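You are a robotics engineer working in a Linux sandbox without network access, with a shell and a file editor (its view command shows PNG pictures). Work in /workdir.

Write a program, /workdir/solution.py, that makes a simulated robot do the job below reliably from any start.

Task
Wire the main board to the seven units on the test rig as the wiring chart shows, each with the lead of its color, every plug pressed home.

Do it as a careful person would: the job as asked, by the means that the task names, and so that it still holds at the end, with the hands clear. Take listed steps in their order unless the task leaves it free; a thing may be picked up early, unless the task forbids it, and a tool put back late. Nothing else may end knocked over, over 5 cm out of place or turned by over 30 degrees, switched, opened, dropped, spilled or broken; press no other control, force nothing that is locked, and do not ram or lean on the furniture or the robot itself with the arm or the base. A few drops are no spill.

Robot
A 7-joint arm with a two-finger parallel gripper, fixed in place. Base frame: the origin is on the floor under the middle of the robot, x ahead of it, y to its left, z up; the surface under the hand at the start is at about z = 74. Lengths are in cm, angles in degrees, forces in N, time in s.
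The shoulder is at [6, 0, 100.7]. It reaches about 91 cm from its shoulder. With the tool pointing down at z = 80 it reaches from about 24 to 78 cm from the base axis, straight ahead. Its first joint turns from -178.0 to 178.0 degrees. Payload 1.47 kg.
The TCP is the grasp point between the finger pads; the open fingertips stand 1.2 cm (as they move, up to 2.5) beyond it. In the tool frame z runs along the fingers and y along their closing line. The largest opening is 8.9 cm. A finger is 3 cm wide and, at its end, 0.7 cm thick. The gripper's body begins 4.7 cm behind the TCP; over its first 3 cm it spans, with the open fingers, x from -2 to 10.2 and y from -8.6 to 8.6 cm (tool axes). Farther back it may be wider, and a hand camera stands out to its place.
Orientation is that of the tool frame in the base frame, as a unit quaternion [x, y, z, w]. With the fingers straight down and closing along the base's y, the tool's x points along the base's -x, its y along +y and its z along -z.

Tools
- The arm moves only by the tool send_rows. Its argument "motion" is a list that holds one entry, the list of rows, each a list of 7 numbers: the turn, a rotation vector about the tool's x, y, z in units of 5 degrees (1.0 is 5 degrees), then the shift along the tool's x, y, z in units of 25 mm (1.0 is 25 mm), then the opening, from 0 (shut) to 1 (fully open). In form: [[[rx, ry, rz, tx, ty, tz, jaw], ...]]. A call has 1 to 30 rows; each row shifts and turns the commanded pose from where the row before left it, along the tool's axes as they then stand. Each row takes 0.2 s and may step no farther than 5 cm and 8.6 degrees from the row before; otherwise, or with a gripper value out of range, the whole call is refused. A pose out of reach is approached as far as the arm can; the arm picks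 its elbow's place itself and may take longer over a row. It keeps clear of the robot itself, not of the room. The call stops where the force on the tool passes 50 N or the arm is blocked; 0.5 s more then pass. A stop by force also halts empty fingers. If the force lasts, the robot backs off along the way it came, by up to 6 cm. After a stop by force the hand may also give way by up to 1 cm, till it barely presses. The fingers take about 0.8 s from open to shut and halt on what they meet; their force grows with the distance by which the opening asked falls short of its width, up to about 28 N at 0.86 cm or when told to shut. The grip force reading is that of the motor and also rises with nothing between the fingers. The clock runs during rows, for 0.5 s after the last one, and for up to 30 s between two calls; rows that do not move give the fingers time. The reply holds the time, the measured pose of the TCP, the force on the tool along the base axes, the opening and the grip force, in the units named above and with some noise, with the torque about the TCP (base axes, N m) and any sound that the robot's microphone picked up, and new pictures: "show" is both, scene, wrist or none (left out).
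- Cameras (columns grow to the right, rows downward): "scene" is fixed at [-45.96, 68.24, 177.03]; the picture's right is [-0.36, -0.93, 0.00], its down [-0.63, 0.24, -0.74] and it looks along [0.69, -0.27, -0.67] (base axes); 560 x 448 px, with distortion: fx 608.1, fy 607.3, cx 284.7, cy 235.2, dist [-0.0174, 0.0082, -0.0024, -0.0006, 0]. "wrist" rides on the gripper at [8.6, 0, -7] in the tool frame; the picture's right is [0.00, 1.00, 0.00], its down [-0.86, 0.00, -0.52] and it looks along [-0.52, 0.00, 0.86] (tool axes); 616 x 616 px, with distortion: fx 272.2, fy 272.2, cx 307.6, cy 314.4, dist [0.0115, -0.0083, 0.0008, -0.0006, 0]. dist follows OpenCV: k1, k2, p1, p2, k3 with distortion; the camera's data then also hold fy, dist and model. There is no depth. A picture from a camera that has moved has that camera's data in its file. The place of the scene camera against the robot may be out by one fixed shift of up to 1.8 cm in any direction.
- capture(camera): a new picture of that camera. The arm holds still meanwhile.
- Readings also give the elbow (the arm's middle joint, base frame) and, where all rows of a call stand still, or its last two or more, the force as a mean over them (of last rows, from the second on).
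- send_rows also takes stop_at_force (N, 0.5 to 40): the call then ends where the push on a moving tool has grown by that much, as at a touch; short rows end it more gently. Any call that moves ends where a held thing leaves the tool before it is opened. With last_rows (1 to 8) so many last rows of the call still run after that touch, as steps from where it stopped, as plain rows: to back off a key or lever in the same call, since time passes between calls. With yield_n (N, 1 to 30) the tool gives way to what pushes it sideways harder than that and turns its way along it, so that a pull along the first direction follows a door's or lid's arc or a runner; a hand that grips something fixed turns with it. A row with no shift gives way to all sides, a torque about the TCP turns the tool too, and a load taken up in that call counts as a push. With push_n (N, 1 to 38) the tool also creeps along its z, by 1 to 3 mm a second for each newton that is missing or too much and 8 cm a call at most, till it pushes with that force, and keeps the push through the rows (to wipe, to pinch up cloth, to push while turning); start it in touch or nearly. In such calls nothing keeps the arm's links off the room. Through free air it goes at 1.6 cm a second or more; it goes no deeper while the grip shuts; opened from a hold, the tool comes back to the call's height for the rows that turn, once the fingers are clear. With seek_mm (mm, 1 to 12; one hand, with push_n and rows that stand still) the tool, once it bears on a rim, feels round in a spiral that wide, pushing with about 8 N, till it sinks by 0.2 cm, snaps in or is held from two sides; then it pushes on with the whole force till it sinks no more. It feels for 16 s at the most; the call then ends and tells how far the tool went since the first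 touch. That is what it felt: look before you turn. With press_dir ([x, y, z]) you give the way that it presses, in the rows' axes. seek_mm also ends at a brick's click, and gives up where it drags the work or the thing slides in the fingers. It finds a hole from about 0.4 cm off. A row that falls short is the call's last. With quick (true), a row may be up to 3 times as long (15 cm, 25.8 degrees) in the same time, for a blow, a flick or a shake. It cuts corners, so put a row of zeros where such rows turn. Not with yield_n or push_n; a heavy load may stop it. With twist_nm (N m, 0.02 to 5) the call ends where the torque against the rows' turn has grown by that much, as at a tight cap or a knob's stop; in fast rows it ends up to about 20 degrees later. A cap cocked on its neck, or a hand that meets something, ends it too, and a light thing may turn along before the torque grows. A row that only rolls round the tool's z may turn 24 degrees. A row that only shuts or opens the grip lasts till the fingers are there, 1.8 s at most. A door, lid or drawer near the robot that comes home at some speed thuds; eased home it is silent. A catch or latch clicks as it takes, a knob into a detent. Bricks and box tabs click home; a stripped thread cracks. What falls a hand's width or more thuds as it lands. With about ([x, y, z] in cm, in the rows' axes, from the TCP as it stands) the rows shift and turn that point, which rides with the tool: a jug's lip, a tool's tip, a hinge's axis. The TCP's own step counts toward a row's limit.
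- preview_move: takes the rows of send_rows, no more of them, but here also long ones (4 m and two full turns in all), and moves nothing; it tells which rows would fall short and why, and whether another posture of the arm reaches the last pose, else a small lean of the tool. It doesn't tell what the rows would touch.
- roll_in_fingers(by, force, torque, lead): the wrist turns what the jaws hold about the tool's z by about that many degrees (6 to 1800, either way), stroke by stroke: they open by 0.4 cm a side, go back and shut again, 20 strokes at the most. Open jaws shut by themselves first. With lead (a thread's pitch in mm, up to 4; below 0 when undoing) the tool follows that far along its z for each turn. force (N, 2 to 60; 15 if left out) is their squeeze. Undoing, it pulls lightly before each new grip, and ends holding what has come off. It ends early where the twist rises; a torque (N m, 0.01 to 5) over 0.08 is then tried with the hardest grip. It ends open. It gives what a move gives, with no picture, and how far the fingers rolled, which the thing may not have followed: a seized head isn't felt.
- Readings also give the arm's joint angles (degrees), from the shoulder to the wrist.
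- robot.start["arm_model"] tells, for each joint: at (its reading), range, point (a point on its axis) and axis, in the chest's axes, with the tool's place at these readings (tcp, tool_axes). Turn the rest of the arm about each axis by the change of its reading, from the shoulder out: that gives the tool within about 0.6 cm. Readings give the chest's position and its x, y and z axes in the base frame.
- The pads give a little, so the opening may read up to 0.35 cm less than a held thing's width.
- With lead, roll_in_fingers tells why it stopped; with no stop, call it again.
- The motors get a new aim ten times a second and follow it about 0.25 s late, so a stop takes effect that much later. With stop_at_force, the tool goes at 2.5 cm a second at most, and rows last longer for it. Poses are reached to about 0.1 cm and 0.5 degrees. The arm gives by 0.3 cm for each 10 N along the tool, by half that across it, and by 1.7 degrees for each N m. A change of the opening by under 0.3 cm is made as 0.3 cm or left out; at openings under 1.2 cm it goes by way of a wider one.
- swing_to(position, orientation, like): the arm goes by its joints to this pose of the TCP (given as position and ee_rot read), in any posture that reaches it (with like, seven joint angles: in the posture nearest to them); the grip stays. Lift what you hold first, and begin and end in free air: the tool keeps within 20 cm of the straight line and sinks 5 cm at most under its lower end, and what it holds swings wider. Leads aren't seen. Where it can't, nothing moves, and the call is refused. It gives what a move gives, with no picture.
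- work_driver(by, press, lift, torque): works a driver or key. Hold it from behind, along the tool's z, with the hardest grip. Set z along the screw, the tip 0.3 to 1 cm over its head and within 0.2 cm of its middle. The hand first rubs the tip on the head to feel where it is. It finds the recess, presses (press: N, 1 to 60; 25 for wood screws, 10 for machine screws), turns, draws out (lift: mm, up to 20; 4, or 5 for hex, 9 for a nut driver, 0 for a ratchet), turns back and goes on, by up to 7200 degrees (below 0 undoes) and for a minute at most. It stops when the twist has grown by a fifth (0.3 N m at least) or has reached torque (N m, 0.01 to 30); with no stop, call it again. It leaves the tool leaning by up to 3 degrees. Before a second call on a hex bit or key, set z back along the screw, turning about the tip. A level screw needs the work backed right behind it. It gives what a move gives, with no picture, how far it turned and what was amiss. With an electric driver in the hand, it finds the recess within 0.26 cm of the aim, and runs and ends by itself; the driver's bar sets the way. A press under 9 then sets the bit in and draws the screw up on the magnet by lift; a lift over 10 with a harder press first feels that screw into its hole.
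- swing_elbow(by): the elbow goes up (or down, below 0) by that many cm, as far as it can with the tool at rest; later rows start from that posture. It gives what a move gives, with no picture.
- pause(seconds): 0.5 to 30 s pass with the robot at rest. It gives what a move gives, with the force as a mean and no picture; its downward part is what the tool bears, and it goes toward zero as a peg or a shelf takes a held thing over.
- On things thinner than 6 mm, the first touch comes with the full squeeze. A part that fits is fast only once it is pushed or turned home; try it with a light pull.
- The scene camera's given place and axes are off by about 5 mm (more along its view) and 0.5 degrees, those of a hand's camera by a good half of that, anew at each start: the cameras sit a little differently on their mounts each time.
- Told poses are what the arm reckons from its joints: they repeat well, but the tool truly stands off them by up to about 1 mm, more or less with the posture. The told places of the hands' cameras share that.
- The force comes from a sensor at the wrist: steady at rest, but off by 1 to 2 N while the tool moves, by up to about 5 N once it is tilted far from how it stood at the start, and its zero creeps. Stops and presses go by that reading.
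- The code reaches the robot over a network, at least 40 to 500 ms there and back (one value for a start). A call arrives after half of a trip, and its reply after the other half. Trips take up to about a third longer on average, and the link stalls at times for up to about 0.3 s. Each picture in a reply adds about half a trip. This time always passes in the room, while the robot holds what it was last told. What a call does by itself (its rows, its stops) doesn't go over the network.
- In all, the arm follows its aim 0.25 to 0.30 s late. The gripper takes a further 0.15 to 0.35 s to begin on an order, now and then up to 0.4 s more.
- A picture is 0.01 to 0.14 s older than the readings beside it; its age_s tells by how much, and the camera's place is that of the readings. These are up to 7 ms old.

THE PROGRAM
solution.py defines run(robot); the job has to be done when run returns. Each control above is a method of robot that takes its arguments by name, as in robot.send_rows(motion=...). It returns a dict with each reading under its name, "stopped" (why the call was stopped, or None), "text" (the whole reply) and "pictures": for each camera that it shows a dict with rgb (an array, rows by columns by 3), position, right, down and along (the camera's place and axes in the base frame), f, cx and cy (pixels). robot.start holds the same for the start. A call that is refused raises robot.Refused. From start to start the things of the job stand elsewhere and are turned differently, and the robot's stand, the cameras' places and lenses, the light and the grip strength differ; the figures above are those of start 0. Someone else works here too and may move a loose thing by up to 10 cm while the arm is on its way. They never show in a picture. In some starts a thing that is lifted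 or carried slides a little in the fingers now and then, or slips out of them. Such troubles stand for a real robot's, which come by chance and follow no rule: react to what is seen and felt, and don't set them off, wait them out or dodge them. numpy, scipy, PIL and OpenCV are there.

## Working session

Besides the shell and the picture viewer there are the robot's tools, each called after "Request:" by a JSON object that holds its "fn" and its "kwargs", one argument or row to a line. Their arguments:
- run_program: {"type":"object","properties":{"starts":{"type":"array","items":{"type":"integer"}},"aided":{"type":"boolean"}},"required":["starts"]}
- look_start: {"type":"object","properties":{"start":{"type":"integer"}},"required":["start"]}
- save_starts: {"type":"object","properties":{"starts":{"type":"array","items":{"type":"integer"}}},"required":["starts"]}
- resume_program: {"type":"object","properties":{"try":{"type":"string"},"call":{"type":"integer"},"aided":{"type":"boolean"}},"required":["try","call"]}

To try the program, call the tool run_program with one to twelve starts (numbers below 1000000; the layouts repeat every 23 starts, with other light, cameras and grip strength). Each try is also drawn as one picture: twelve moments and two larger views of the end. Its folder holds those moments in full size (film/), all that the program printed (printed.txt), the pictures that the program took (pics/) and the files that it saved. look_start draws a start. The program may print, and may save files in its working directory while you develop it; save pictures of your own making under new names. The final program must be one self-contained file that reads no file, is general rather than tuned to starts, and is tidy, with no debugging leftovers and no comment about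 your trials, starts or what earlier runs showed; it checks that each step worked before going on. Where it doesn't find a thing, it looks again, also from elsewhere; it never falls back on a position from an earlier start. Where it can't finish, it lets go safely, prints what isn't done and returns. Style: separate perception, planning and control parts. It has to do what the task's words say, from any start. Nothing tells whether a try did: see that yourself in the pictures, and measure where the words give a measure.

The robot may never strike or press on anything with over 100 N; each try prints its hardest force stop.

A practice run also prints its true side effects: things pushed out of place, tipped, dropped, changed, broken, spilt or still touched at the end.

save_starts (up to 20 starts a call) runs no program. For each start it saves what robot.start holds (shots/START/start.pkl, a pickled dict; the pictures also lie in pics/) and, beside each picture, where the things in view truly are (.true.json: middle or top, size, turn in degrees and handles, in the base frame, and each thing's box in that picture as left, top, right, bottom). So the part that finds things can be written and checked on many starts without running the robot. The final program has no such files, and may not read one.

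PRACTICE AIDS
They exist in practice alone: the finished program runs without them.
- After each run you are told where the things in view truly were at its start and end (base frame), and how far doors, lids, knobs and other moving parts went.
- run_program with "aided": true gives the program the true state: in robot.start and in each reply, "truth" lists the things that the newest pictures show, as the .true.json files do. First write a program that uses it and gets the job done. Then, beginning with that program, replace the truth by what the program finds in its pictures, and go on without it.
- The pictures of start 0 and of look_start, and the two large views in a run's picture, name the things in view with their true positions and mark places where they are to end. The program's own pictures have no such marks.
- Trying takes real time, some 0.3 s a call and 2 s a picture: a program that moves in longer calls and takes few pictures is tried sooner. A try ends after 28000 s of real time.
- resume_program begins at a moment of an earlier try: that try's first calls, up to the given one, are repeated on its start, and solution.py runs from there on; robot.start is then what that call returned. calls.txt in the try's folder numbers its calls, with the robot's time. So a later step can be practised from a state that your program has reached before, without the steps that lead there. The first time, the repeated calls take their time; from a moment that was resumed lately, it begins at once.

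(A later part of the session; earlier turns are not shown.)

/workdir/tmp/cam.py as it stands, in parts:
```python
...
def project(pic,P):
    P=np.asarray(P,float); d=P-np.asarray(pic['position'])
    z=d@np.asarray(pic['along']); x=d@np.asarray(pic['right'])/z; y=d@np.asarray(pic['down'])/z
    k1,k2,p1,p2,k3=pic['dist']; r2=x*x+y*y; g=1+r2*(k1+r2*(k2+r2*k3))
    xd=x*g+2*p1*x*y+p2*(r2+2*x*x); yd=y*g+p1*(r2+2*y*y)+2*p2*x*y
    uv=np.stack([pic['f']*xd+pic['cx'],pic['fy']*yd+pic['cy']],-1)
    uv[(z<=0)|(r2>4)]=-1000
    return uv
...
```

```bash
cd /workdir; mkdir -p src; cat > src/a_geom.py <<'E'
import itertools
from collections import namedtuple

import cv2
import numpy as np
from scipy.optimize import least_squares, linear_sum_assignment
from scipy.spatial.transform import Rotation

# ---------------------------------------------------------------- geometry

UP = np.array([0.0, 0.0, 1.0])


class Pose(namedtuple("Pose", "p R")):
    """A rigid transform: position in cm and rotation matrix."""

    def __matmul__(self, other):
        return Pose(self.p + self.R @ other.p, self.R @ other.R)

    def inverse(self):
        return Pose(-self.R.T @ self.p, self.R.T)

    def out(self, points):
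        """Points given in this frame, in the parent's frame."""
        return np.asarray(points, float) @ self.R.T + self.p

    def into(self, points):
        """Points given in the parent's frame, in this frame."""
        return (np.asarray(points, float) - self.p) @ self.R

    def moved(self, shift):
        return Pose(self.p + np.asarray(shift, float), self.R)


def unit(vector):
    vector = np.asarray(vector, float)
    return vector / np.linalg.norm(vector, axis=-1, keepdims=True)


def turn(axis, degrees):
    return Rotation.from_rotvec(unit(axis) * np.radians(degrees)).as_matrix()


def rotvec(matrix):
    return Rotation.from_matrix(matrix).as_rotvec()


def from_rotvec(vector):
    return Rotation.from_rotvec(vector).as_matrix()


def angle_between(first, second):
    """The angle in degrees between two rotation matrices."""
    return float(np.degrees(np.linalg.norm(rotvec(first.T @ second))))


def axes(z, x):
    """The rotation whose third axis is z and whose first axis is nearest to x."""
    z = unit(z)
    y = unit(np.cross(z, x))
    return np.column_stack([np.cross(y, z), y, z])


def level(degrees):
    """The level unit vector with this heading."""
    return np.array([np.cos(np.radians(degrees)), np.sin(np.radians(degrees)), 0.0])


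def heading(vector):
    return float(np.degrees(np.arctan2(vector[1], vector[0])))


def wrap(degrees):
    return (degrees + 180.0) % 360.0 - 180.0


def blend(first, second, share):
    return Pose(first.p + share * (second.p - first.p),
                first.R @ from_rotvec(share * rotvec(first.R.T @ second.R)))


def subdivide(start, waypoints, step, swing):
    """Poses along the waypoints, at most `step` cm and `swing` degrees apart."""
    poses = []
    for goal in waypoints:
        count = int(max(1, np.ceil(np.linalg.norm(goal.p - start.p) / step),
                        np.ceil(angle_between(start.R, goal.R) / swing)))
        poses += [blend(start, goal, (i + 1) / count) for i in range(count)]
        start = goal
    return poses

E
cat > src/c_kin.py <<'E'

# ---------------------------------------------------------------- planning: the arm


class Kinematics:
    """The arm's model; every method works on a batch of postures (degrees)."""

    # Spheres that cover the hand, in the tool frame: x, y, z, radius.
    HAND = np.array([[0, 0, -25, 4.2], [0, 0, -20, 4.0], [0, 0, -15, 4.0],
                     [0, 2.3, -10.5, 3.2], [0, -2.3, -10.5, 3.2],
                     [0, 3.4, -6.3, 2.2], [0, -3.4, -6.3, 2.2], [0, 0, -6.5, 2.2],
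                     [9.0, 0, -7.8, 2.2], [6.0, 0, -10.0, 1.2]])

    def __init__(self, start):
        model = start["arm_model"]
        chest = Pose(np.array(start["chest position"], float), np.array(start["chest axes"], float).T)
        self.zero = np.array(model["at"], float)
        self.low, self.high = np.array(model["range"], float).T
        self.points = chest.out(model["point"])
        self.axes = unit(np.array(model["axis"], float) @ chest.R.T)
        self.cross = np.array([np.cross(np.eye(3), axis) for axis in self.axes])
        self.tool = Pose(chest.out(model["tcp"]),
                         from_rotvec(rotvec(chest.R @ np.array(model["tool_axes"], float).T)))

    def forward(self, q):
        """Tool positions and rotations, and each joint's point and axis."""
        count = len(q)
        angles = np.radians(q - self.zero)[:, :, None, None]
        joints = np.eye(3) + np.sin(angles) * self.cross + (1 - np.cos(angles)) * (self.cross @ self.cross)
        R, shift = np.tile(np.eye(3), (count, 1, 1)), np.zeros((count, 3))
        points, directions = np.empty((count, 7, 3)), np.empty((count, 7, 3))
        for i in range(7):
            points[:, i], directions[:, i] = R @ self.points[i] + shift, R @ self.axes[i]
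            R = R @ joints[:, i]
            shift = points[:, i] - R @ self.points[i]
        return R @ self.tool.p + shift, R @ self.tool.R, points, directions

    def inverse(self, pose, q, rounds):
        """Least joint motion from q to the pose, as the arm itself resolves it; also the miss in cm."""
        for remaining in range(rounds, -1, -1):
            p, R, points, directions = self.forward(q)
            error = np.hstack([(pose.p - p) / 30, rotvec(pose.R @ R.transpose(0, 2, 1))])
            if not remaining:
                return q, 30 * np.linalg.norm(error, axis=1)
            Jt = np.concatenate([np.cross(directions, p[:, None] - points) / 30, directions], axis=2)
            step = (Jt @ np.linalg.solve(Jt.transpose(0, 2, 1) @ Jt + 1e-3 * np.eye(6), error[..., None]))[..., 0]
            step *= np.minimum(1, 0.4 / (np.abs(step).max(axis=1, keepdims=True) + 1e-9))
            q = np.clip(q + np.degrees(step), self.low, self.high)

    def postures(self, pose, near):
        """A spread of distinct postures that reach the pose."""
        bearing = heading(pose.p - self.points[0])
        seeds = [near] + [[wrap(bearing - swivel * side), side * (20 + 0.5 * abs(swivel)), swivel * side, 100,
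                           roll, pitch, spin]
                          for swivel in (-60, -30, 0, 30, 60) for side in (1, -1)
                          for roll, pitch in ((0, 70), (80, 70), (-80, 70), (150, 30), (-150, 30))
                          for spin in (-110, 0, 110)]
        q, miss = self.inverse(pose, np.array(seeds, float), 22)
        kept = []
        for posture in q[miss < 0.05]:
            if all(np.abs(posture - other).max() > 12 for other in kept):
                kept.append(posture)
        return np.array(kept).reshape(-1, 7)

    def spheres(self, q):
        """Centres and radii of spheres that cover elbow, forearm, wrist and hand."""
        p, R, points, a = self.forward(q)
        elbow, wrist = points[:, 3], points[:, 5]
        links = [(elbow, 5.5), (elbow - 6 * a[:, 3], 5.5), (wrist - 25 * a[:, 4], 5.0),
                 (wrist - 25 * a[:, 4] - 6 * a[:, 3], 5.0), (wrist - 17 * a[:, 4], 4.8),
                 (wrist - 9 * a[:, 4] - 3 * a[:, 5], 4.5), (wrist + a[:, 5], 4.0), (wrist - 4.5 * a[:, 5], 4.2)]
        hand = p[:, None] + self.HAND[:, :3] @ R.transpose(0, 2, 1)
        return (np.concatenate([np.stack([c for c, _ in links], axis=1), hand], axis=1),
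                np.r_[[r for _, r in links], self.HAND[:, 3]])

    def self_clearance(self, centres, radii):
        """The gap between wrist or hand and the arm's own column, stand and upper arm."""
        shoulder, outer, size = self.points[0], centres[:, 6:], radii[6:]
        nearest = shoulder + UP * np.clip(outer[..., 2:] - shoulder[2], -100, 0)
        column = np.linalg.norm(outer - nearest, axis=2) - size - 9.0
        limb = centres[:, :1] - shoulder
        share = np.clip(((outer - shoulder) * limb).sum(2) / (limb ** 2).sum(2), 0, 1)
        upper = np.linalg.norm(outer - shoulder - share[..., None] * limb, axis=2) - size - 7.5
        hand = np.linalg.norm(centres[:, 11:, None] - centres[:, None, 2:6], axis=3) - radii[11:, None] - radii[2:6]
        return np.minimum(np.minimum(column, upper).min(axis=1), hand.min(axis=(1, 2)) + 1.0)


class Room:
    """What the arm must keep off: the bench top and a set of boxes."""

    def __init__(self, bench_z):
        self.bench_z = bench_z
        self.boxes = {}

    def put(self, name, frame, low, high):
        low, high = np.array(low, float), np.array(high, float)
        self.boxes[name] = (Pose(frame.out((low + high) / 2), frame.R), (high - low) / 2)

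    def gap(self, points):
        gap = points[..., 2] - self.bench_z
        for frame, half in self.boxes.values():
            beyond = np.abs(frame.into(points)) - half
            gap = np.minimum(gap, np.linalg.norm(np.maximum(beyond, 0), axis=-1) + np.minimum(beyond.max(axis=-1), 0))
        return gap


class Planner:
    """Chooses postures in which a tool path stays reachable and clear."""

    def __init__(self, kinematics, room):
        self.kinematics, self.room = kinematics, room

    def margin(self, q):
        """The smallest reserve of each posture, in cm or what counts as much; below 0 is unsafe."""
        model = self.kinematics
        centres, radii = model.spheres(q)
        gaps = self.room.gap(centres) - radii
        limits = np.minimum(q - model.low, model.high - q).min(axis=1)
        return np.minimum.reduce([gaps[:, :11].min(axis=1) - 1.5, 3 * gaps[:, 11:].min(axis=1) - 0.6,
                                  model.self_clearance(centres, radii), (limits - 2) / 3, (q[:, 3] - 32) / 4])

    def follow(self, q, start, waypoints):
        """The margins and last postures when the tool goes along the waypoints from each of q."""
        worst = np.full(len(q), np.inf)
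        for pose in subdivide(start, waypoints, 4.0, 10.0):
            before = q
            q, miss = self.kinematics.inverse(pose, q, 3)
            jump = np.abs(q - before).max(axis=1)
            worst = np.minimum.reduce([worst, self.margin(q), np.where(miss > 0.3, -miss, np.inf), (50 - jump) / 5])
        return worst, q

    def swing_margin(self, start, goals):
        """The margins of straight joint moves from one posture to each of several."""
        shares = np.linspace(0, 1, 13)[1:, None, None]
        q = (start + shares * (goals - start)).reshape(-1, 7)
        tips = self.kinematics.forward(q)[0]
        return np.minimum(self.margin(q), self.room.gap(tips) - 6.0).reshape(len(shares), -1).min(axis=0)

    def best_start(self, now, waypoints):
        """The posture at the first waypoint that suits the rest best, and its margin."""
        q = self.kinematics.postures(waypoints[0], now)
        if not len(q):
            return None, -np.inf
        margins = np.minimum(self.margin(q), self.follow(q, waypoints[0], waypoints[1:])[0])
        best = np.argmax(np.minimum(margins, 4.0) - np.abs(q - now).max(axis=1) / 120)
        return q[best], margins[best]

E
cat > src/d_arm.py <<'E'

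# ---------------------------------------------------------------- control: the arm


class Setback(Exception):
    """A step did not go as planned; the caller looks again and retries."""


class Arm:
    """Sends moves to the robot and keeps its latest readings."""

    FULL_OPENING = 8.9

    def __init__(self, robot):
        self.robot = robot
        self.opening = robot.start["width"]
        self.note(robot.start)

    def note(self, reply):
        self.reply = reply
        self.pose = Pose(np.array(reply["position"], float), Rotation.from_quat(reply["ee_rot"]).as_matrix())
        self.q = np.array(reply["joint angles"], float)
        self.force = np.array(reply["ft_force"], float)
        self.width = reply["width"]
        return reply

    def send(self, rows, **options):
        jaw = float(np.clip(self.opening / self.FULL_OPENING, 0, 1))
        return self.note(self.robot.send_rows(motion=[[[float(x) for x in row] + [jaw] for row in rows]], **options))

    def move(self, waypoints, step=4.5, swing=8.0, rest=0, show=None, **options):
        """Goes through the waypoints in straight lines; tells whether the move was stopped."""
        poses = [self.pose] + subdivide(self.pose, waypoints, step, swing)
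        rows = [np.r_[np.degrees(rotvec(a.R.T @ b.R)) / 5, a.into(b.p) / 2.5] for a, b in zip(poses, poses[1:])]
        rows += [np.zeros(6)] * rest
        for first in range(0, len(rows), 30):
            if show and first + 30 >= len(rows):
                options["show"] = show
            if self.send(rows[first:first + 30], **options)["stopped"]:
                return True
        return False

    def jaws(self, opening, **options):
        self.opening = opening
        self.send([np.zeros(6)] * 2, **options)

    def swing(self, pose, posture):
        quaternion = Rotation.from_matrix(pose.R).as_quat()
        return bool(self.note(self.robot.swing_to(position=pose.p.tolist(), orientation=quaternion.tolist(),
                                                  like=posture.tolist()))["stopped"])

E
cat > tmp/x_common.py <<'E'
import pickle,time
np.set_printoptions(precision=2,suppress=True,linewidth=200)
RIG=Pose(np.array([45.08,-14.28,74.0]),turn(UP,-90))
def mkroom(rig):
    room=Room(74.0)
    room.put('plate',rig,[-22.8,-7.2,0],[22.8,14.3,2.2]); room.put('sock',rig,[-22.3,-1.4,0],[22.3,14,4.2])
    room.put('chart',rig@Pose(np.array([0,15.5,0]),turn([1,0,0],-22)),[-20,0,0],[20,20,34])
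    room.put('wall',rig,[-100,44,0],[100,60,80])
    return room
def hold(alpha,half,c1a=0.8):
    R=turn([0,1,0],alpha-90)
    return Pose(np.array([-half+0.2,0,-2.4+c1a])+1.5*R[:,0]-2.45*R[:,2],R)
def tplugs(a,col):
    return [t for t in a.reply.get('truth',[]) if t['name']==col+' plug']
def rep(a,tag,col=None):
    s=''
    if col: s=[(RIG.into(t['centre']).round(1).tolist(),t['yaw'],t['tilt']) for t in tplugs(a,col)]
    print(tag,'t',a.reply['time'],'p',RIG.into(a.pose.p),'F',a.force,'w',a.width,'q',a.q.round(),(a.reply['stopped'] or '')[:200],s)
    if a.reply.get('pictures'):
        rep.n=getattr(rep,'n',0)+1; pickle.dump(a.reply,open(f'rep_{rep.n:03d}_{tag}.pkl','wb'))
def transit(a,pl,way):
    q,m=pl.best_start(a.q,way); sm=pl.swing_margin(a.q,q[None])
    print('plan',q.round(),m,'swing',sm)
    if sm[0]<0:
        a.move([Pose(np.r_[a.pose.p[:2]*40/np.linalg.norm(a.pose.p[:2]),105],a.pose.R)]); print(pl.swing_margin(a.q,q[None]))
    t=a.reply['time']; dq=np.abs(q-a.q).max(); a.swing(way[0],q); print('swung',a.q-q,a.reply['time']-t,dq,a.reply['stopped'])
def socket(u,v,z,lean): return Pose(RIG.out([u,v,z]),RIG.R@axes(-UP,level(lean)))
E
cat > tmp/e3.py <<'E'
def run(robot):
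    a=Arm(robot); pl=Planner(Kinematics(robot.start),mkroom(RIG)); al=62
    for col,c,head,half,uj,s in (('purple',[65.2,-57.1],-5,0.6,-3.6,-1),('red',[63.9,-46.3],4,0.7,-7.2,-1)):
        A=level(head); plug=Pose(np.r_[c,74+half]+1.3*A,axes(A,UP)); H=hold(al,half); g=plug@H
        S=socket(uj,0,3.72,90-90*s)
        flat=RIG.R@axes(level(90-90*s),UP)
        B=np.array([uj-s*15,-13,0])
        way=[g.moved([0,0,14]),g.moved([0,0,4]),g,g.moved([0,0,8]),
             Pose(RIG.out([25,-5,32]),axes(A,UP)@turn([0,1,0],-40))@H,
             Pose(RIG.out(B+[0,0,30]),flat@turn([0,1,0],-50))@H,
             Pose(RIG.out(B+[s*5,3,20]),flat@turn([0,1,0],-60))@H,
             S.moved([0,0,6])@H,S.moved([0,0,1.2])@H,S@H]
        a.opening=3.2
        transit(a,pl,way)
        a.move(way[1:3],step=3); rep(a,'down')
        a.jaws(0,show='wrist'); rep(a,'grip',col)
        a.move(way[3:6],show='scene'); rep(a,'carry',col)
        a.move(way[6:8],show='scene'); rep(a,'lay',col)
        a.move(way[8:9],step=2,show='both',rest=2); rep(a,'pre',col)
        a.move([way[9]],step=0.2,stop_at_force=3,show='wrist'); rep(a,'touch',col)
        d=H.R.T@UP
        a.send([np.zeros(6)]*3,push_n=25,seek_mm=4,press_dir=d.tolist(),show='wrist'); rep(a,'seek',col); print(a.reply['text'][-600:])
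        a.jaws(half*2+1.4,show='scene'); rep(a,'open',col)
        a.move([a.pose.moved(-a.pose.R[:,2]*6),a.pose.moved(-a.pose.R[:,2]*12+[0,0,8])],show='scene'); rep(a,'back',col)
        v=Pose(RIG.out(B*[0.7,0.7,0]+[0,-3,22]),RIG.R@axes(-UP,level(90)))
        a.move([a.pose.moved([0,0,5])]); transit(a,pl,[v,v]); a.send([np.zeros(6)],show='both'); rep(a,'look',col)
E
cat src/a_geom.py src/c_kin.py src/d_arm.py tmp/x_common.py tmp/e3.py > solution.py
```

```text
(no output)
```

Request:
{"fn": "run_program", "kwargs": {
  "starts": [1],
  "aided": true
}}

```text
start 1: the program ran to its end; ended at 72 s after 27 calls; force stops 0; side effects: none; picture: runs/004_start1/film.png
truly, at the start (base frame, cm): red lead middle [49.6, -47.3, 74.3]; red plug middle [35.3, -48.5, 74.7], turned -86.0 degrees; red plug middle [63.9, -46.3, 74.7], turned -86.0 degrees; blue lead middle [51.1, 23.2, 74.3]; blue plug middle [36.9, 24.9, 74.7], turned -97.0 degrees; blue plug middle [65.3, 21.4, 74.7], turned -97.0 degrees; white lead middle [45.7, 14.4, 74.3]; white plug middle [31.4, 15.2, 74.6], turned -94.0 degrees; white plug middle [60.0, 13.3, 74.6], turned -94.0 degrees; yellow lead middle [46.0, -41.7, 74.3]; yellow plug middle [31.7, -42.0, 74.7], turned -89.0 degrees; yellow plug middle [60.3, -41.6, 74.7], turned -89.0 degrees; purple lead middle [50.9, -55.7, 74.3]; purple plug middle [36.7, -54.6, 74.6], turned -95.0 degrees; purple plug middle [65.2, -57.1, 74.6], turned -95.0 degrees; orange lead middle [42.2, 20.7, 74.3]
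truly, at the end (base frame, cm): red lead middle [43.3, -16.5, 81.8]; red plug middle [36.9, -25.5, 75.4], turned -21.0 degrees; red plug middle [44.7, -6.8, 79.0], turned -1.0 degrees; blue lead middle [51.1, 23.2, 74.3]; blue plug middle [36.9, 24.9, 74.7], turned -97.0 degrees; blue plug middle [65.3, 21.4, 74.7], turned -97.0 degrees; white lead middle [45.7, 14.4, 74.3]; white plug middle [31.4, 15.2, 74.6], turned -94.0 degrees; yellow lead middle [46.0, -41.7, 74.3]; yellow plug middle [31.7, -42.0, 74.7], turned -89.0 degrees; yellow plug middle [60.3, -41.6, 74.7], turned -89.0 degrees; purple lead middle [42.0, -18.2, 80.3]; purple plug middle [32.3, -21.5, 75.1], turned -18.0 degrees; purple plug middle [44.7, -10.3, 79.0], turned -1.0 degrees; orange lead middle [42.2, 20.7, 74.3]; orange plug middle [27.9, 21.1, 74.7], turned -92.0 degrees
9. -130.   86.   49.   16. -119.]  [([34.1, -9.7, 0.7], -77.0, 90), ([32.1, 18.8, 0.7], -86.0, 90)]
carry t 50.3 p [  8.45 -13.12  33.68] F [ 0.1 -0.4 -0.4] w 1.41 q [  96.   22. -151.  116.   17.   94. -148.]  [([15.5, -18.3, 10.2], -2.0, 13), ([8.7, -13.1, 31.0], 0.0, 41)]
lay t 53.0 p [-9.23 -0.01 12.76] F [ 0.1 -0.3  0. ] w 1.41 q [  98.   45.  -94.  141.   24.   47. -106.]  [([10.1, -7.5, 2.3], -6.0, 33), ([-7.3, 0.0, 10.8], 0.0, 1)]
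pre t 54.9 p [-9.09  0.01  7.95] F [-0.2 -0.3 -0.2] w 1.41 q [  91.   46.  -84.  143.   28.   40. -104.]  [([11.1, -8.2, 1.5], -24.0, 54), ([-7.2, 0.0, 6.1], -1.0, 1)]
touch t 56.5 p [-9.12  0.02  7.82] F [-0.1  0.1  0.4] w 1.41 q [  91.   46.  -83.  143.   28.   39. -104.] stopped in row 3: the force on the tool changed by as much as was asked; the commanded pose now lies on the row's line, as far along as the tool got [([11.1, -8.2, 1.5], -23.0, 54), ([-7.2, 0.0, 5.9], -1.0, 1)]
seek t 64.1 p [-9.46 -0.33  6.75] F [ 0.3 -0.8  0.6] w 1.41 q [  91.   48.  -80.  142.   27.   39. -100.] stopped in row 3: it sank and bears again, or is held from two sides; the commanded pose is now the measured one [([11.2, -8.2, 1.4], -21.0, 53), ([-7.5, -0.4, 5.0], -1.0, 0)]
0.75]
ee_rot: [0.685, 0.676, -0.197, 0.187]
ft_force: [0.3, -0.8, 0.6]
mean force: [-1.38, -0.09, 9.22]
wrist_torque: [0.03, 0.02, -0.04]
width: 1.41
gripper_force: 27.7
joint angles: [90.9, 47.9, -80.0, 142.4, 26.6, 39.2, -100.0]
elbow: [10.78, 22.4, 119.71]
joints allow a turn about the tool's z of: [300.0, -120.0]
the tool went since the first touch: [-0.37, 0.37, -1.06]
chest position: [0.0, 0.01, 100.7]
chest axes: [[1.0, 0.0, 0.0], [0.0, 1.0, 0.0], [0.0, 0.0, 1.0]]
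heard: snap
stopped in row 3: it sank and bears again, or is held from two sides; the commanded pose is now the measured one
open t 65.8 p [-9.47 -0.33  6.75] F [-0.2 -0.4  0. ] w 2.79 q [  91.   48.  -80.  142.   27.   39. -100.]  [([11.2, -8.2, 1.4], -21.0, 53), ([-7.5, -0.4, 5.0], -1.0, 1)]
back t 67.7 p [-15.64  -0.14  25.01] F [-0.3 -0.5 -0.2] w 2.79 q [ 110.   49. -109.  127.   16.   71. -100.]  [([11.2, -8.2, 1.4], -21.0, 53), ([-7.5, -0.4, 5.0], -1.0, 1)]
plan [  84.   43. -130.  141.   33.   73.  -66.] 9.99999999999999 swing [12.65]
swung [-0.76  0.7   0.33  0.14  0.86  0.29 -0.75] 1.7000000000000028 35.85373730465088 None
look t 71.7 p [  5.45 -12.1   22.  ] F [ 0.  -0.2  0.5] w 2.79 q [  84.   44. -130.  141.   34.   73.  -67.]  [([11.2, -8.2, 1.4], -21.0, 53), ([-7.5, -0.4, 5.0], -1.0, 1)]
```

```bash
cd /workdir; R=$(ls -d runs/* | tail -1); cut -c1-420 $R/printed.txt
```

```text
plan [  99.  -66. -127.   70.   18.   20.  -79.] 4.216704328455393 swing [-1.55]
[-1.71]
swung [-0.09 -0.23  0.27 -0.24 -0.86  0.18  0.66] 2.4 77.87002463416464 None
down t 6.1 p [42.7  18.39  2.62] F [-0.3  0.   0.4] w 3.15 q [ 102.  -84. -125.   62.   15.   17.  -90.]  
grip t 7.6 p [42.69 18.4   2.65] F [-0.2  0.   0.9] w 1.8 q [ 102.  -84. -125.   62.   15.   17.  -90.]  [([40.3, -8.4, 0.6], -95.0, 90), ([42.9, 20.1, 0.6], -96.0, 90)]
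carry t 13.1 p [ 11.71 -13.01  33.56] F [ 0.  -0.2 -0.4] w 1.8 q [  83.   19. -141.  112.   18.   93. -151.]  [([21.5, -15.4, 10.3], 2.0, 7), ([12.1, -13.0, 30.9], -1.0, 41)]
lay t 15.6 p [-5.68 -0.02 12.77] F [-0.3 -0.3  0.2] w 1.8 q [  93.   52.  -94.  142.   33.   47. -116.]  [([6.7, -12.9, 1.4], -33.0, 63), ([-3.7, 0.0, 11.0], 0.0, 1)]
pre t 17.5 p [-5.71 -0.09  7.96] F [-0.2 -0.1 -0.1] w 1.8 q [  88.   50.  -84.  143.   37.   39. -115.]  [([7.2, -12.7, 1.1], -17.0, 80), ([-3.7, -0.1, 6.2], 0.0, 1)]
touch t 19.4 p [-5.77  0.03  7.62] F [-0.1  0.1  0.4] w 1.8 q [  87.   50.  -83.  143.   37.   38. -115.] stopped in row 4: the force on the tool changed by as much as was asked; the commanded pose now lies on the row's line, as far along as the tool got [([7.2, -12.7, 1.1], -17.0, 80), ([-3.7, 0.0, 5.9], 0.0, 1)]
seek t 30.7 p [-6.07 -0.37  6.56] F [-0.3  0.   1.6] w 1.8 q [  87.   52.  -80.  144.   35.   37. -110.] stopped in row 3: it sank and bears again, or is held from two sides; the commanded pose is now the measured one [([7.2, -12.8, 1.1], -18.0, 80), ([-4.0, -0.4, 5.0], -1.0, 2)]
1, 80.56]
ee_rot: [0.685, 0.677, -0.191, 0.189]
ft_force: [-0.3, 0.0, 1.6]
mean force: [-0.39, 0.59, 8.89]
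wrist_torque: [0.0, -0.03, -0.01]
width: 1.8
gripper_force: 27.4
joint angles: [87.3, 51.9, -80.1, 143.5, 35.1, 37.0, -110.2]
elbow: [12.3, 23.41, 118.1]
joints allow a turn about the tool's z of: [310.0, -120.0]
the tool went since the first touch: [-0.4, 0.32, -1.03]
chest position: [0.0, 0.01, 100.7]
chest axes: [[1.0, 0.0, 0.0], [0.0, 1.0, 0.0], [0.0, 0.0, 1.0]]
heard: snap
stopped in row 3: it sank and bears again, or is held from two sides; the commanded pose is now the measured one
open t 32.4 p [-6.08 -0.37  6.56] F [ 0.  -0.4  0.3] w 2.61 q [  87.   52.  -80.  144.   35.   37. -110.]  [([7.2, -12.8, 1.1], -18.0, 80), ([-4.0, -0.4, 5.0], -1.0, 2)]
back t 34.3 p [-12.28  -0.24  24.83] F [-0.1  0.  -0.3] w 2.61 q [ 107.   55. -110.  130.   21.   69. -109.]  [([7.2, -12.8, 1.1], -18.0, 80), ([-4.0, -0.4, 5.0], -1.0, 2)]
plan [  73.   45. -125.  138.   37.   75.  -72.] 9.999999999999993 swing [13.66]
swung [-0.08  0.02 -0.09  0.08  0.29  0.07 -0.13] 1.6999999999999957 38.03317097730887 None
look t 38.3 p [  8.01 -12.12  21.98] F [0.3 0.  0.3] w 2.61 q [  73.   45. -125.  138.   37.   75.  -72.]  [([7.2, -12.8, 1.1], -18.0, 80), ([-4.0, -0.4, 5.0], -1.0, 2)]
plan [  98.  -49. -133.   92.   52.   23. -106.] 4.216698470808822 swing [6.2]
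swung [-1.65 -1.39  2.63  0.41 -2.7  -1.5   1.1 ] 3.1000000000000014 93.71205716734185 None
down t 43.4 p [32.25 16.98  2.68] F [-0.1 -0.4  0.4] w 3.21 q [  98.  -69. -130.   86.   49.   16. -119.]  
grip t 45.2 p [32.19 16.92  2.63] F [-0.1 -0.5  0.1] w 1.41 q [  98.  -69. -130.   86.   49.   16. -119.]  [([34.1, -9.7, 0.7], -77.0, 90), ([32.1, 18.8, 0.7], -86.0, 90)]
carry t 50.3 p [  8.45 -13.12  33.68] F [ 0.1 -0.4 -0.4] w 1.41 q [  96.   22. -151.  116.   17.   94. -148.]  [([15.5, -18.3, 10.2], -2.0, 13), ([8.7, -13.1, 31.0], 0.0, 41)]
lay t 53.0 p [-9.23 -0.01 12.76] F [ 0.1 -0.3  0. ] w 1.41 q [  98.   45.  -94.  141.   24.   47. -106.]  [([10.1, -7.5, 2.3], -6.0, 33), ([-7.3, 0.0, 10.8], 0.0, 1)]
pre t 54.9 p [-9.09  0.01  7.95] F [-0.2 -0.3 -0.2] w 1.41 q [  91.   46.  -84.  143.   28.   40. -104.]  [([11.1, -8.2, 1.5], -24.0, 54), ([-7.2, 0.0, 6.1], -1.0, 1)]
touch t 56.5 p [-9.12  0.02  7.82] F [-0.1  0.1  0.4] w 1.41 q [  91.   46.  -83.  143.   28.   39. -104.] stopped in row 3: the force on the tool changed by as much as was asked; the commanded pose now lies on the row's line, as far along as the tool got [([11.1, -8.2, 1.5], -23.0, 54), ([-7.2, 0.0, 5.9], -1.0, 1)]
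seek t 64.1 p [-9.46 -0.33  6.75] F [ 0.3 -0.8  0.6] w 1.41 q [  91.   48.  -80.  142.   27.   39. -100.] stopped in row 3: it sank and bears again, or is held from two sides; the commanded pose is now the measured one [([11.2, -8.2, 1.4], -21.0, 53), ([-7.5, -0.4, 5.0], -1.0, 0)]
0.75]
ee_rot: [0.685, 0.676, -0.197, 0.187]
ft_force: [0.3, -0.8, 0.6]
mean force: [-1.38, -0.09, 9.22]
wrist_torque: [0.03, 0.02, -0.04]
width: 1.41
gripper_force: 27.7
joint angles: [90.9, 47.9, -80.0, 142.4, 26.6, 39.2, -100.0]
elbow: [10.78, 22.4, 119.71]
joints allow a turn about the tool's z of: [300.0, -120.0]
the tool went since the first touch: [-0.37, 0.37, -1.06]
chest position: [0.0, 0.01, 100.7]
chest axes: [[1.0, 0.0, 0.0], [0.0, 1.0, 0.0], [0.0, 0.0, 1.0]]
heard: snap
stopped in row 3: it sank and bears again, or is held from two sides; the commanded pose is now the measured one
open t 65.8 p [-9.47 -0.33  6.75] F [-0.2 -0.4  0. ] w 2.79 q [  91.   48.  -80.  142.   27.   39. -100.]  [([11.2, -8.2, 1.4], -21.0, 53), ([-7.5, -0.4, 5.0], -1.0, 1)]
back t 67.7 p [-15.64  -0.14  25.01] F [-0.3 -0.5 -0.2] w 2.79 q [ 110.   49. -109.  127.   16.   71. -100.]  [([11.2, -8.2, 1.4], -21.0, 53), ([-7.5, -0.4, 5.0], -1.0, 1)]
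plan [  84.   43. -130.  141.   33.   73.  -66.] 9.99999999999999 swing [12.65]
swung [-0.76  0.7   0.33  0.14  0.86  0.29 -0.75] 1.7000000000000028 35.85373730465088 None
look t 71.7 p [  5.45 -12.1   22.  ] F [ 0.  -0.2  0.5] w 2.79 q [  84.   44. -130.  141.   34.   73.  -67.]  [([11.2, -8.2, 1.4], -21.0, 53), ([-7.5, -0.4, 5.0], -1.0, 1)]
```

```bash
cd /workdir; cat > tmp/t4.py <<'E'
import sys,glob,pickle,cv2,numpy as np
run=sys.argv[1]; out=sys.argv[2]; cols=int(sys.argv[3]); L=[]
for spec in sys.argv[4:]:
    n,c=spec[:-1],spec[-1]
    f=glob.glob(f'{run}/rep_{int(n):03d}*')[0]; r=pickle.load(open(f,'rb'))
    im=r['pictures']['scene' if c=='s' else 'wrist']['rgb'][...,::-1]
    if c=='s': im=im[60:400,60:400]
    if c=='z': im=im[220:480,180:440]
    im=cv2.resize(im,(500,500),interpolation=cv2.INTER_CUBIC); cv2.putText(im,f.split('/')[-1],(3,14),0,0.5,(0,255,255),1); L.append(im)
while len(L)%cols: L.append(L[0]*0)
cv2.imwrite(out,np.vstack([np.hstack(L[i:i+cols]) for i in range(0,len(L),cols)]))
E
ls runs/004_start1; python3 tmp/t4.py runs/004_start1 tmp/a.png 4 4s 4w 5z 6z 8s 9w 13s 13w 14z 15z 18s 18w
```

```text
calls.txt
film
film.png
pics
printed.txt
rep_001_grip.pkl
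rep_002_carry.pkl
rep_003_lay.pkl
rep_004_pre.pkl
rep_005_touch.pkl
rep_006_seek.pkl
rep_007_open.pkl
rep_008_back.pkl
rep_009_look.pkl
rep_010_grip.pkl
rep_011_carry.pkl
rep_012_lay.pkl
rep_013_pre.pkl
rep_014_touch.pkl
rep_015_seek.pkl
rep_016_open.pkl
rep_017_back.pkl
rep_018_look.pkl
solution.py
```

View /workdir/tmp/a.png

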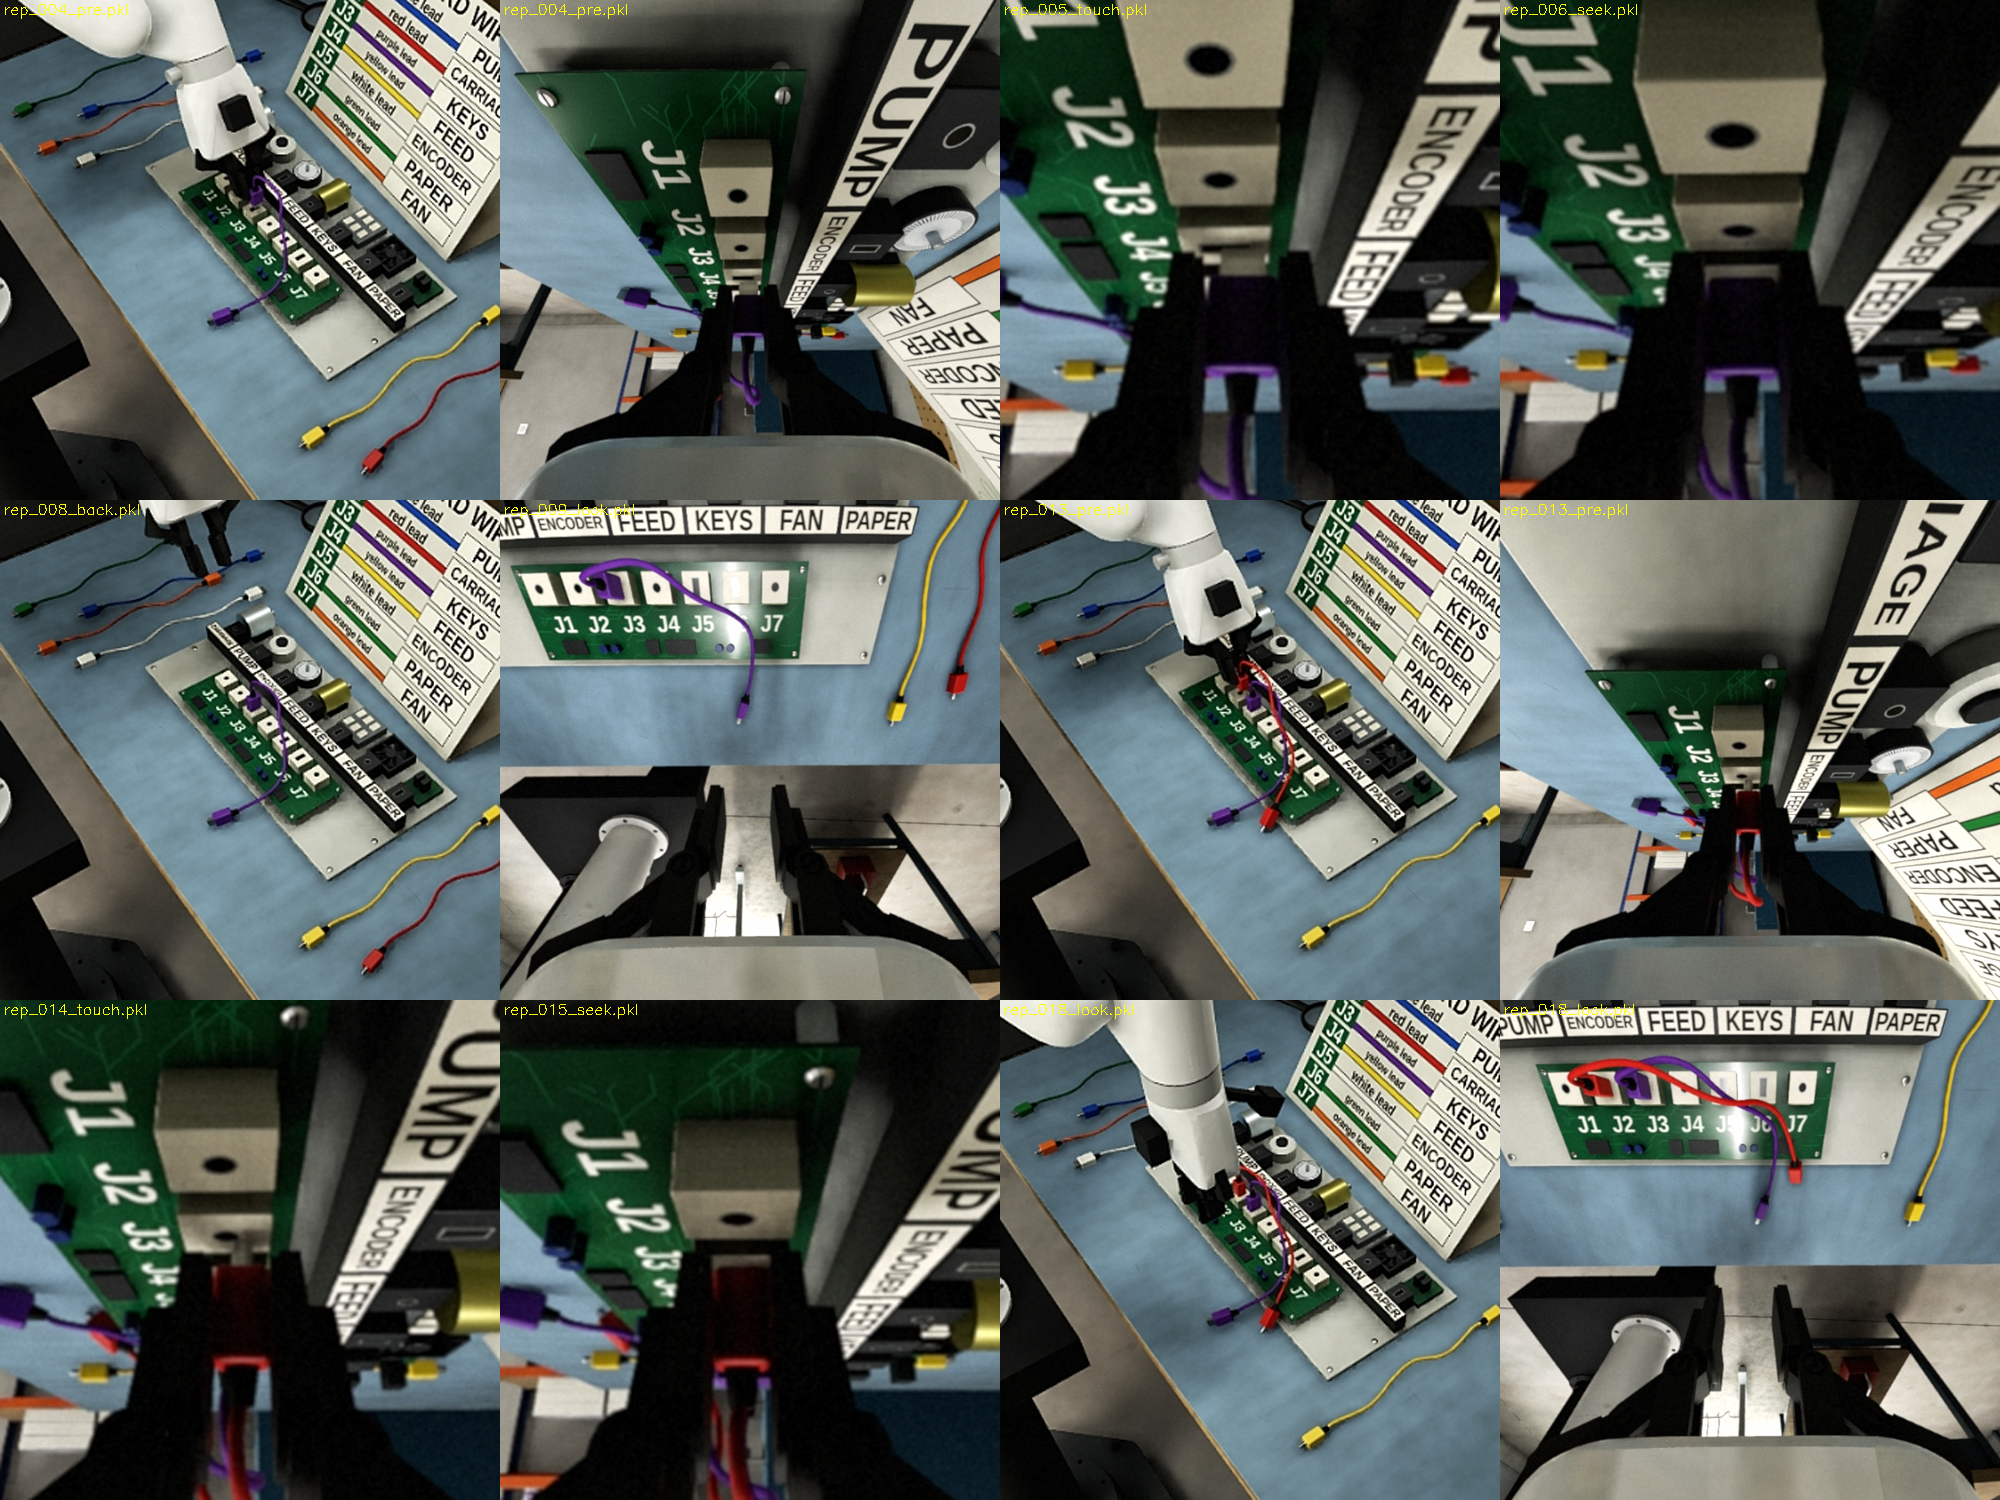

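```bash
cd /workdir; cat > tmp/t5.py <<'E'
import sys,glob; sys.path.insert(0,'tmp')
from cam import *
np.set_printoptions(precision=2,suppress=True,linewidth=200)
def hsv(c):
    h=cv2.cvtColor(np.float32([[c]])/255,cv2.COLOR_RGB2HSV)[0,0]; return '%3d/%.2f/%.2f'%tuple(h)
for i in range(12):
    d=start(i)
    for c in ('wrist','scene'):
        p=d['pictures'][c]; im=p['rgb']; out={}
        tab=[]
        for t in json.load(open(f'shots/{i}/pics/000_{c}.true.json'))['things']:
            if 'plug' in t['name']:
                uv=project(p,np.array([t['centre']])+[0,0,0.5])[0].round().astype(int)
                l,tp,r,b=t['box']; 
                if 3<uv[0]<im.shape[1]-3 and 3<uv[1]<im.shape[0]-3:
                    out.setdefault(t['name'][:3],hsv(np.median(im[(tp+b)//2-1:(tp+b)//2+2,(l+r)//2-1:(l+r)//2+2].reshape(-1,3),0)))
                    tab.append(np.median(im[max(0,tp-12):b+12,max(0,l-12):r+12].reshape(-1,3),0))
        print(i,c[0],'tab',hsv(np.median(tab,0)) if tab else '','body',hsv(np.median(im[570:610,250:370].reshape(-1,3),0)) if c=='wrist' else '',' '.join(k+' '+v for k,v in sorted(out.items())))
E
python3 tmp/t5.py
```

```text
Traceback (most recent call last):
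  File "/workdir/tmp/t5.py", line 14, in <module>
    l,tp,r,b=t['box'];
             ~^^^^^^^
KeyError: 'box'
```

```bash
cd /workdir; sed -i "s/if 'plug' in t\['name'\]:/if 'plug' in t['name'] and 'box' in t:/" tmp/t5.py; python3 tmp/t5.py
```

```text
0 w tab 204/0.28/0.46 body 143/0.03/0.58 pur 269/0.76/0.38 red   1/0.86/0.64 yel  52/0.82/0.72
0 s tab 205/0.26/0.50 body  blu 225/0.72/0.50 pur 271/0.75/0.39 red   2/0.86/0.64 whi  47/0.04/0.92 yel  48/0.96/0.47
1 w tab 203/0.29/0.49 body  49/0.06/0.74 blu 224/0.87/0.42 pur 272/0.79/0.33 red   2/0.91/0.51 whi  46/0.06/0.86 yel  48/0.81/0.87
1 s tab 199/0.28/0.46 body  blu 225/0.86/0.36 pur 273/0.60/0.42 red   3/0.75/0.69 whi  55/0.07/0.84 yel  50/0.72/0.90
2 w tab 205/0.35/0.64 body 143/0.05/0.74 blu 225/0.80/0.63 red   1/0.89/0.55 whi 179/0.04/0.94 yel  53/0.81/0.77
2 s tab 207/0.35/0.52 body  blu 226/0.99/0.31 pur 266/0.52/0.51 red   0/0.67/0.67 whi 149/0.02/0.80 yel  54/0.67/0.83
3 w tab 209/0.36/0.53 body 169/0.06/0.75 pur 266/0.80/0.40 red   0/0.91/0.52 whi 179/0.03/0.97 yel  49/0.85/0.70
3 s tab 208/0.35/0.35 body  blu 226/0.81/0.38 pur 270/0.85/0.29 red 359/0.94/0.38 whi  39/0.01/0.81 yel  47/0.84/0.57
4 w tab 197/0.25/0.68 body 157/0.04/0.72 blu 221/0.53/0.76 whi 120/0.01/1.00
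4 s tab 199/0.22/0.73 body  blu 226/0.99/0.37 pur 273/0.47/0.70 red   5/0.56/0.95 whi  90/0.04/0.75 yel  58/0.54/1.00
5 w tab 212/0.31/0.54 body  44/0.02/0.75 blu 226/0.97/0.39 pur 270/0.80/0.42 red   1/0.86/0.65 whi  29/0.04/0.89 yel  51/0.83/0.90
5 s tab 213/0.36/0.60 body  blu 227/0.61/0.60 pur 264/0.79/0.33 red   0/0.91/0.42 whi 179/0.00/1.00 yel  51/0.75/0.82
6 w tab 208/0.40/0.45 body 198/0.09/0.82 blu 225/0.91/0.44 whi 190/0.05/0.82 yel  51/0.88/0.62
6 s tab 209/0.36/0.48 body  blu 225/0.90/0.45 pur 266/0.80/0.35 red 358/0.97/0.38 whi  39/0.01/0.84 yel  50/0.95/0.54
7 w tab 205/0.28/0.52 body 187/0.04/0.83 blu 225/0.82/0.51 whi  44/0.03/0.94
7 s tab 211/0.28/0.52 body  blu 223/0.91/0.42 pur 270/0.65/0.45 red   1/0.71/0.71 whi  22/0.03/0.92 yel  50/0.65/0.90
8 w tab 206/0.30/0.46 body 169/0.03/0.72 blu 225/0.91/0.43 pur 269/0.81/0.39 red   1/0.87/0.57 whi  80/0.03/0.87 yel  52/0.81/0.84
8 s tab 208/0.32/0.50 body  blu 233/0.98/0.19 pur 267/0.66/0.47 red   1/0.82/0.62 whi 195/0.02/0.76 yel  53/0.74/0.80
9 w tab 203/0.31/0.47 body 169/0.04/0.64 blu 225/0.92/0.42 pur 267/0.78/0.38 red   1/0.92/0.42 whi 100/0.01/0.86 yel  51/0.87/0.55
9 s tab 208/0.26/0.44 body  blu 227/0.92/0.33 pur 276/0.67/0.40 red   1/0.78/0.50 whi  20/0.09/0.86 yel  48/0.76/0.79
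10 w tab 205/0.22/0.56 body 154/0.04/0.73 pur 273/0.75/0.45 red   2/0.89/0.70 whi 111/0.03/1.00 yel  50/0.83/0.79
10 s tab 176/0.13/0.52 body  blu 225/0.45/0.61 pur 282/0.67/0.39 red   2/0.89/0.62 whi  59/0.05/1.00 yel  47/0.89/0.68
11 w tab 201/0.18/0.61 body  59/0.01/0.82 blu 224/0.95/0.44 pur 275/0.76/0.50 red   2/0.87/0.81 whi  32/0.09/1.00 yel  50/0.81/0.96
11 s tab 205/0.23/0.54 body  blu 225/0.67/0.52 pur 267/0.77/0.37 red   2/0.88/0.53 whi  80/0.01/0.84 yel  49/0.95/0.49
```

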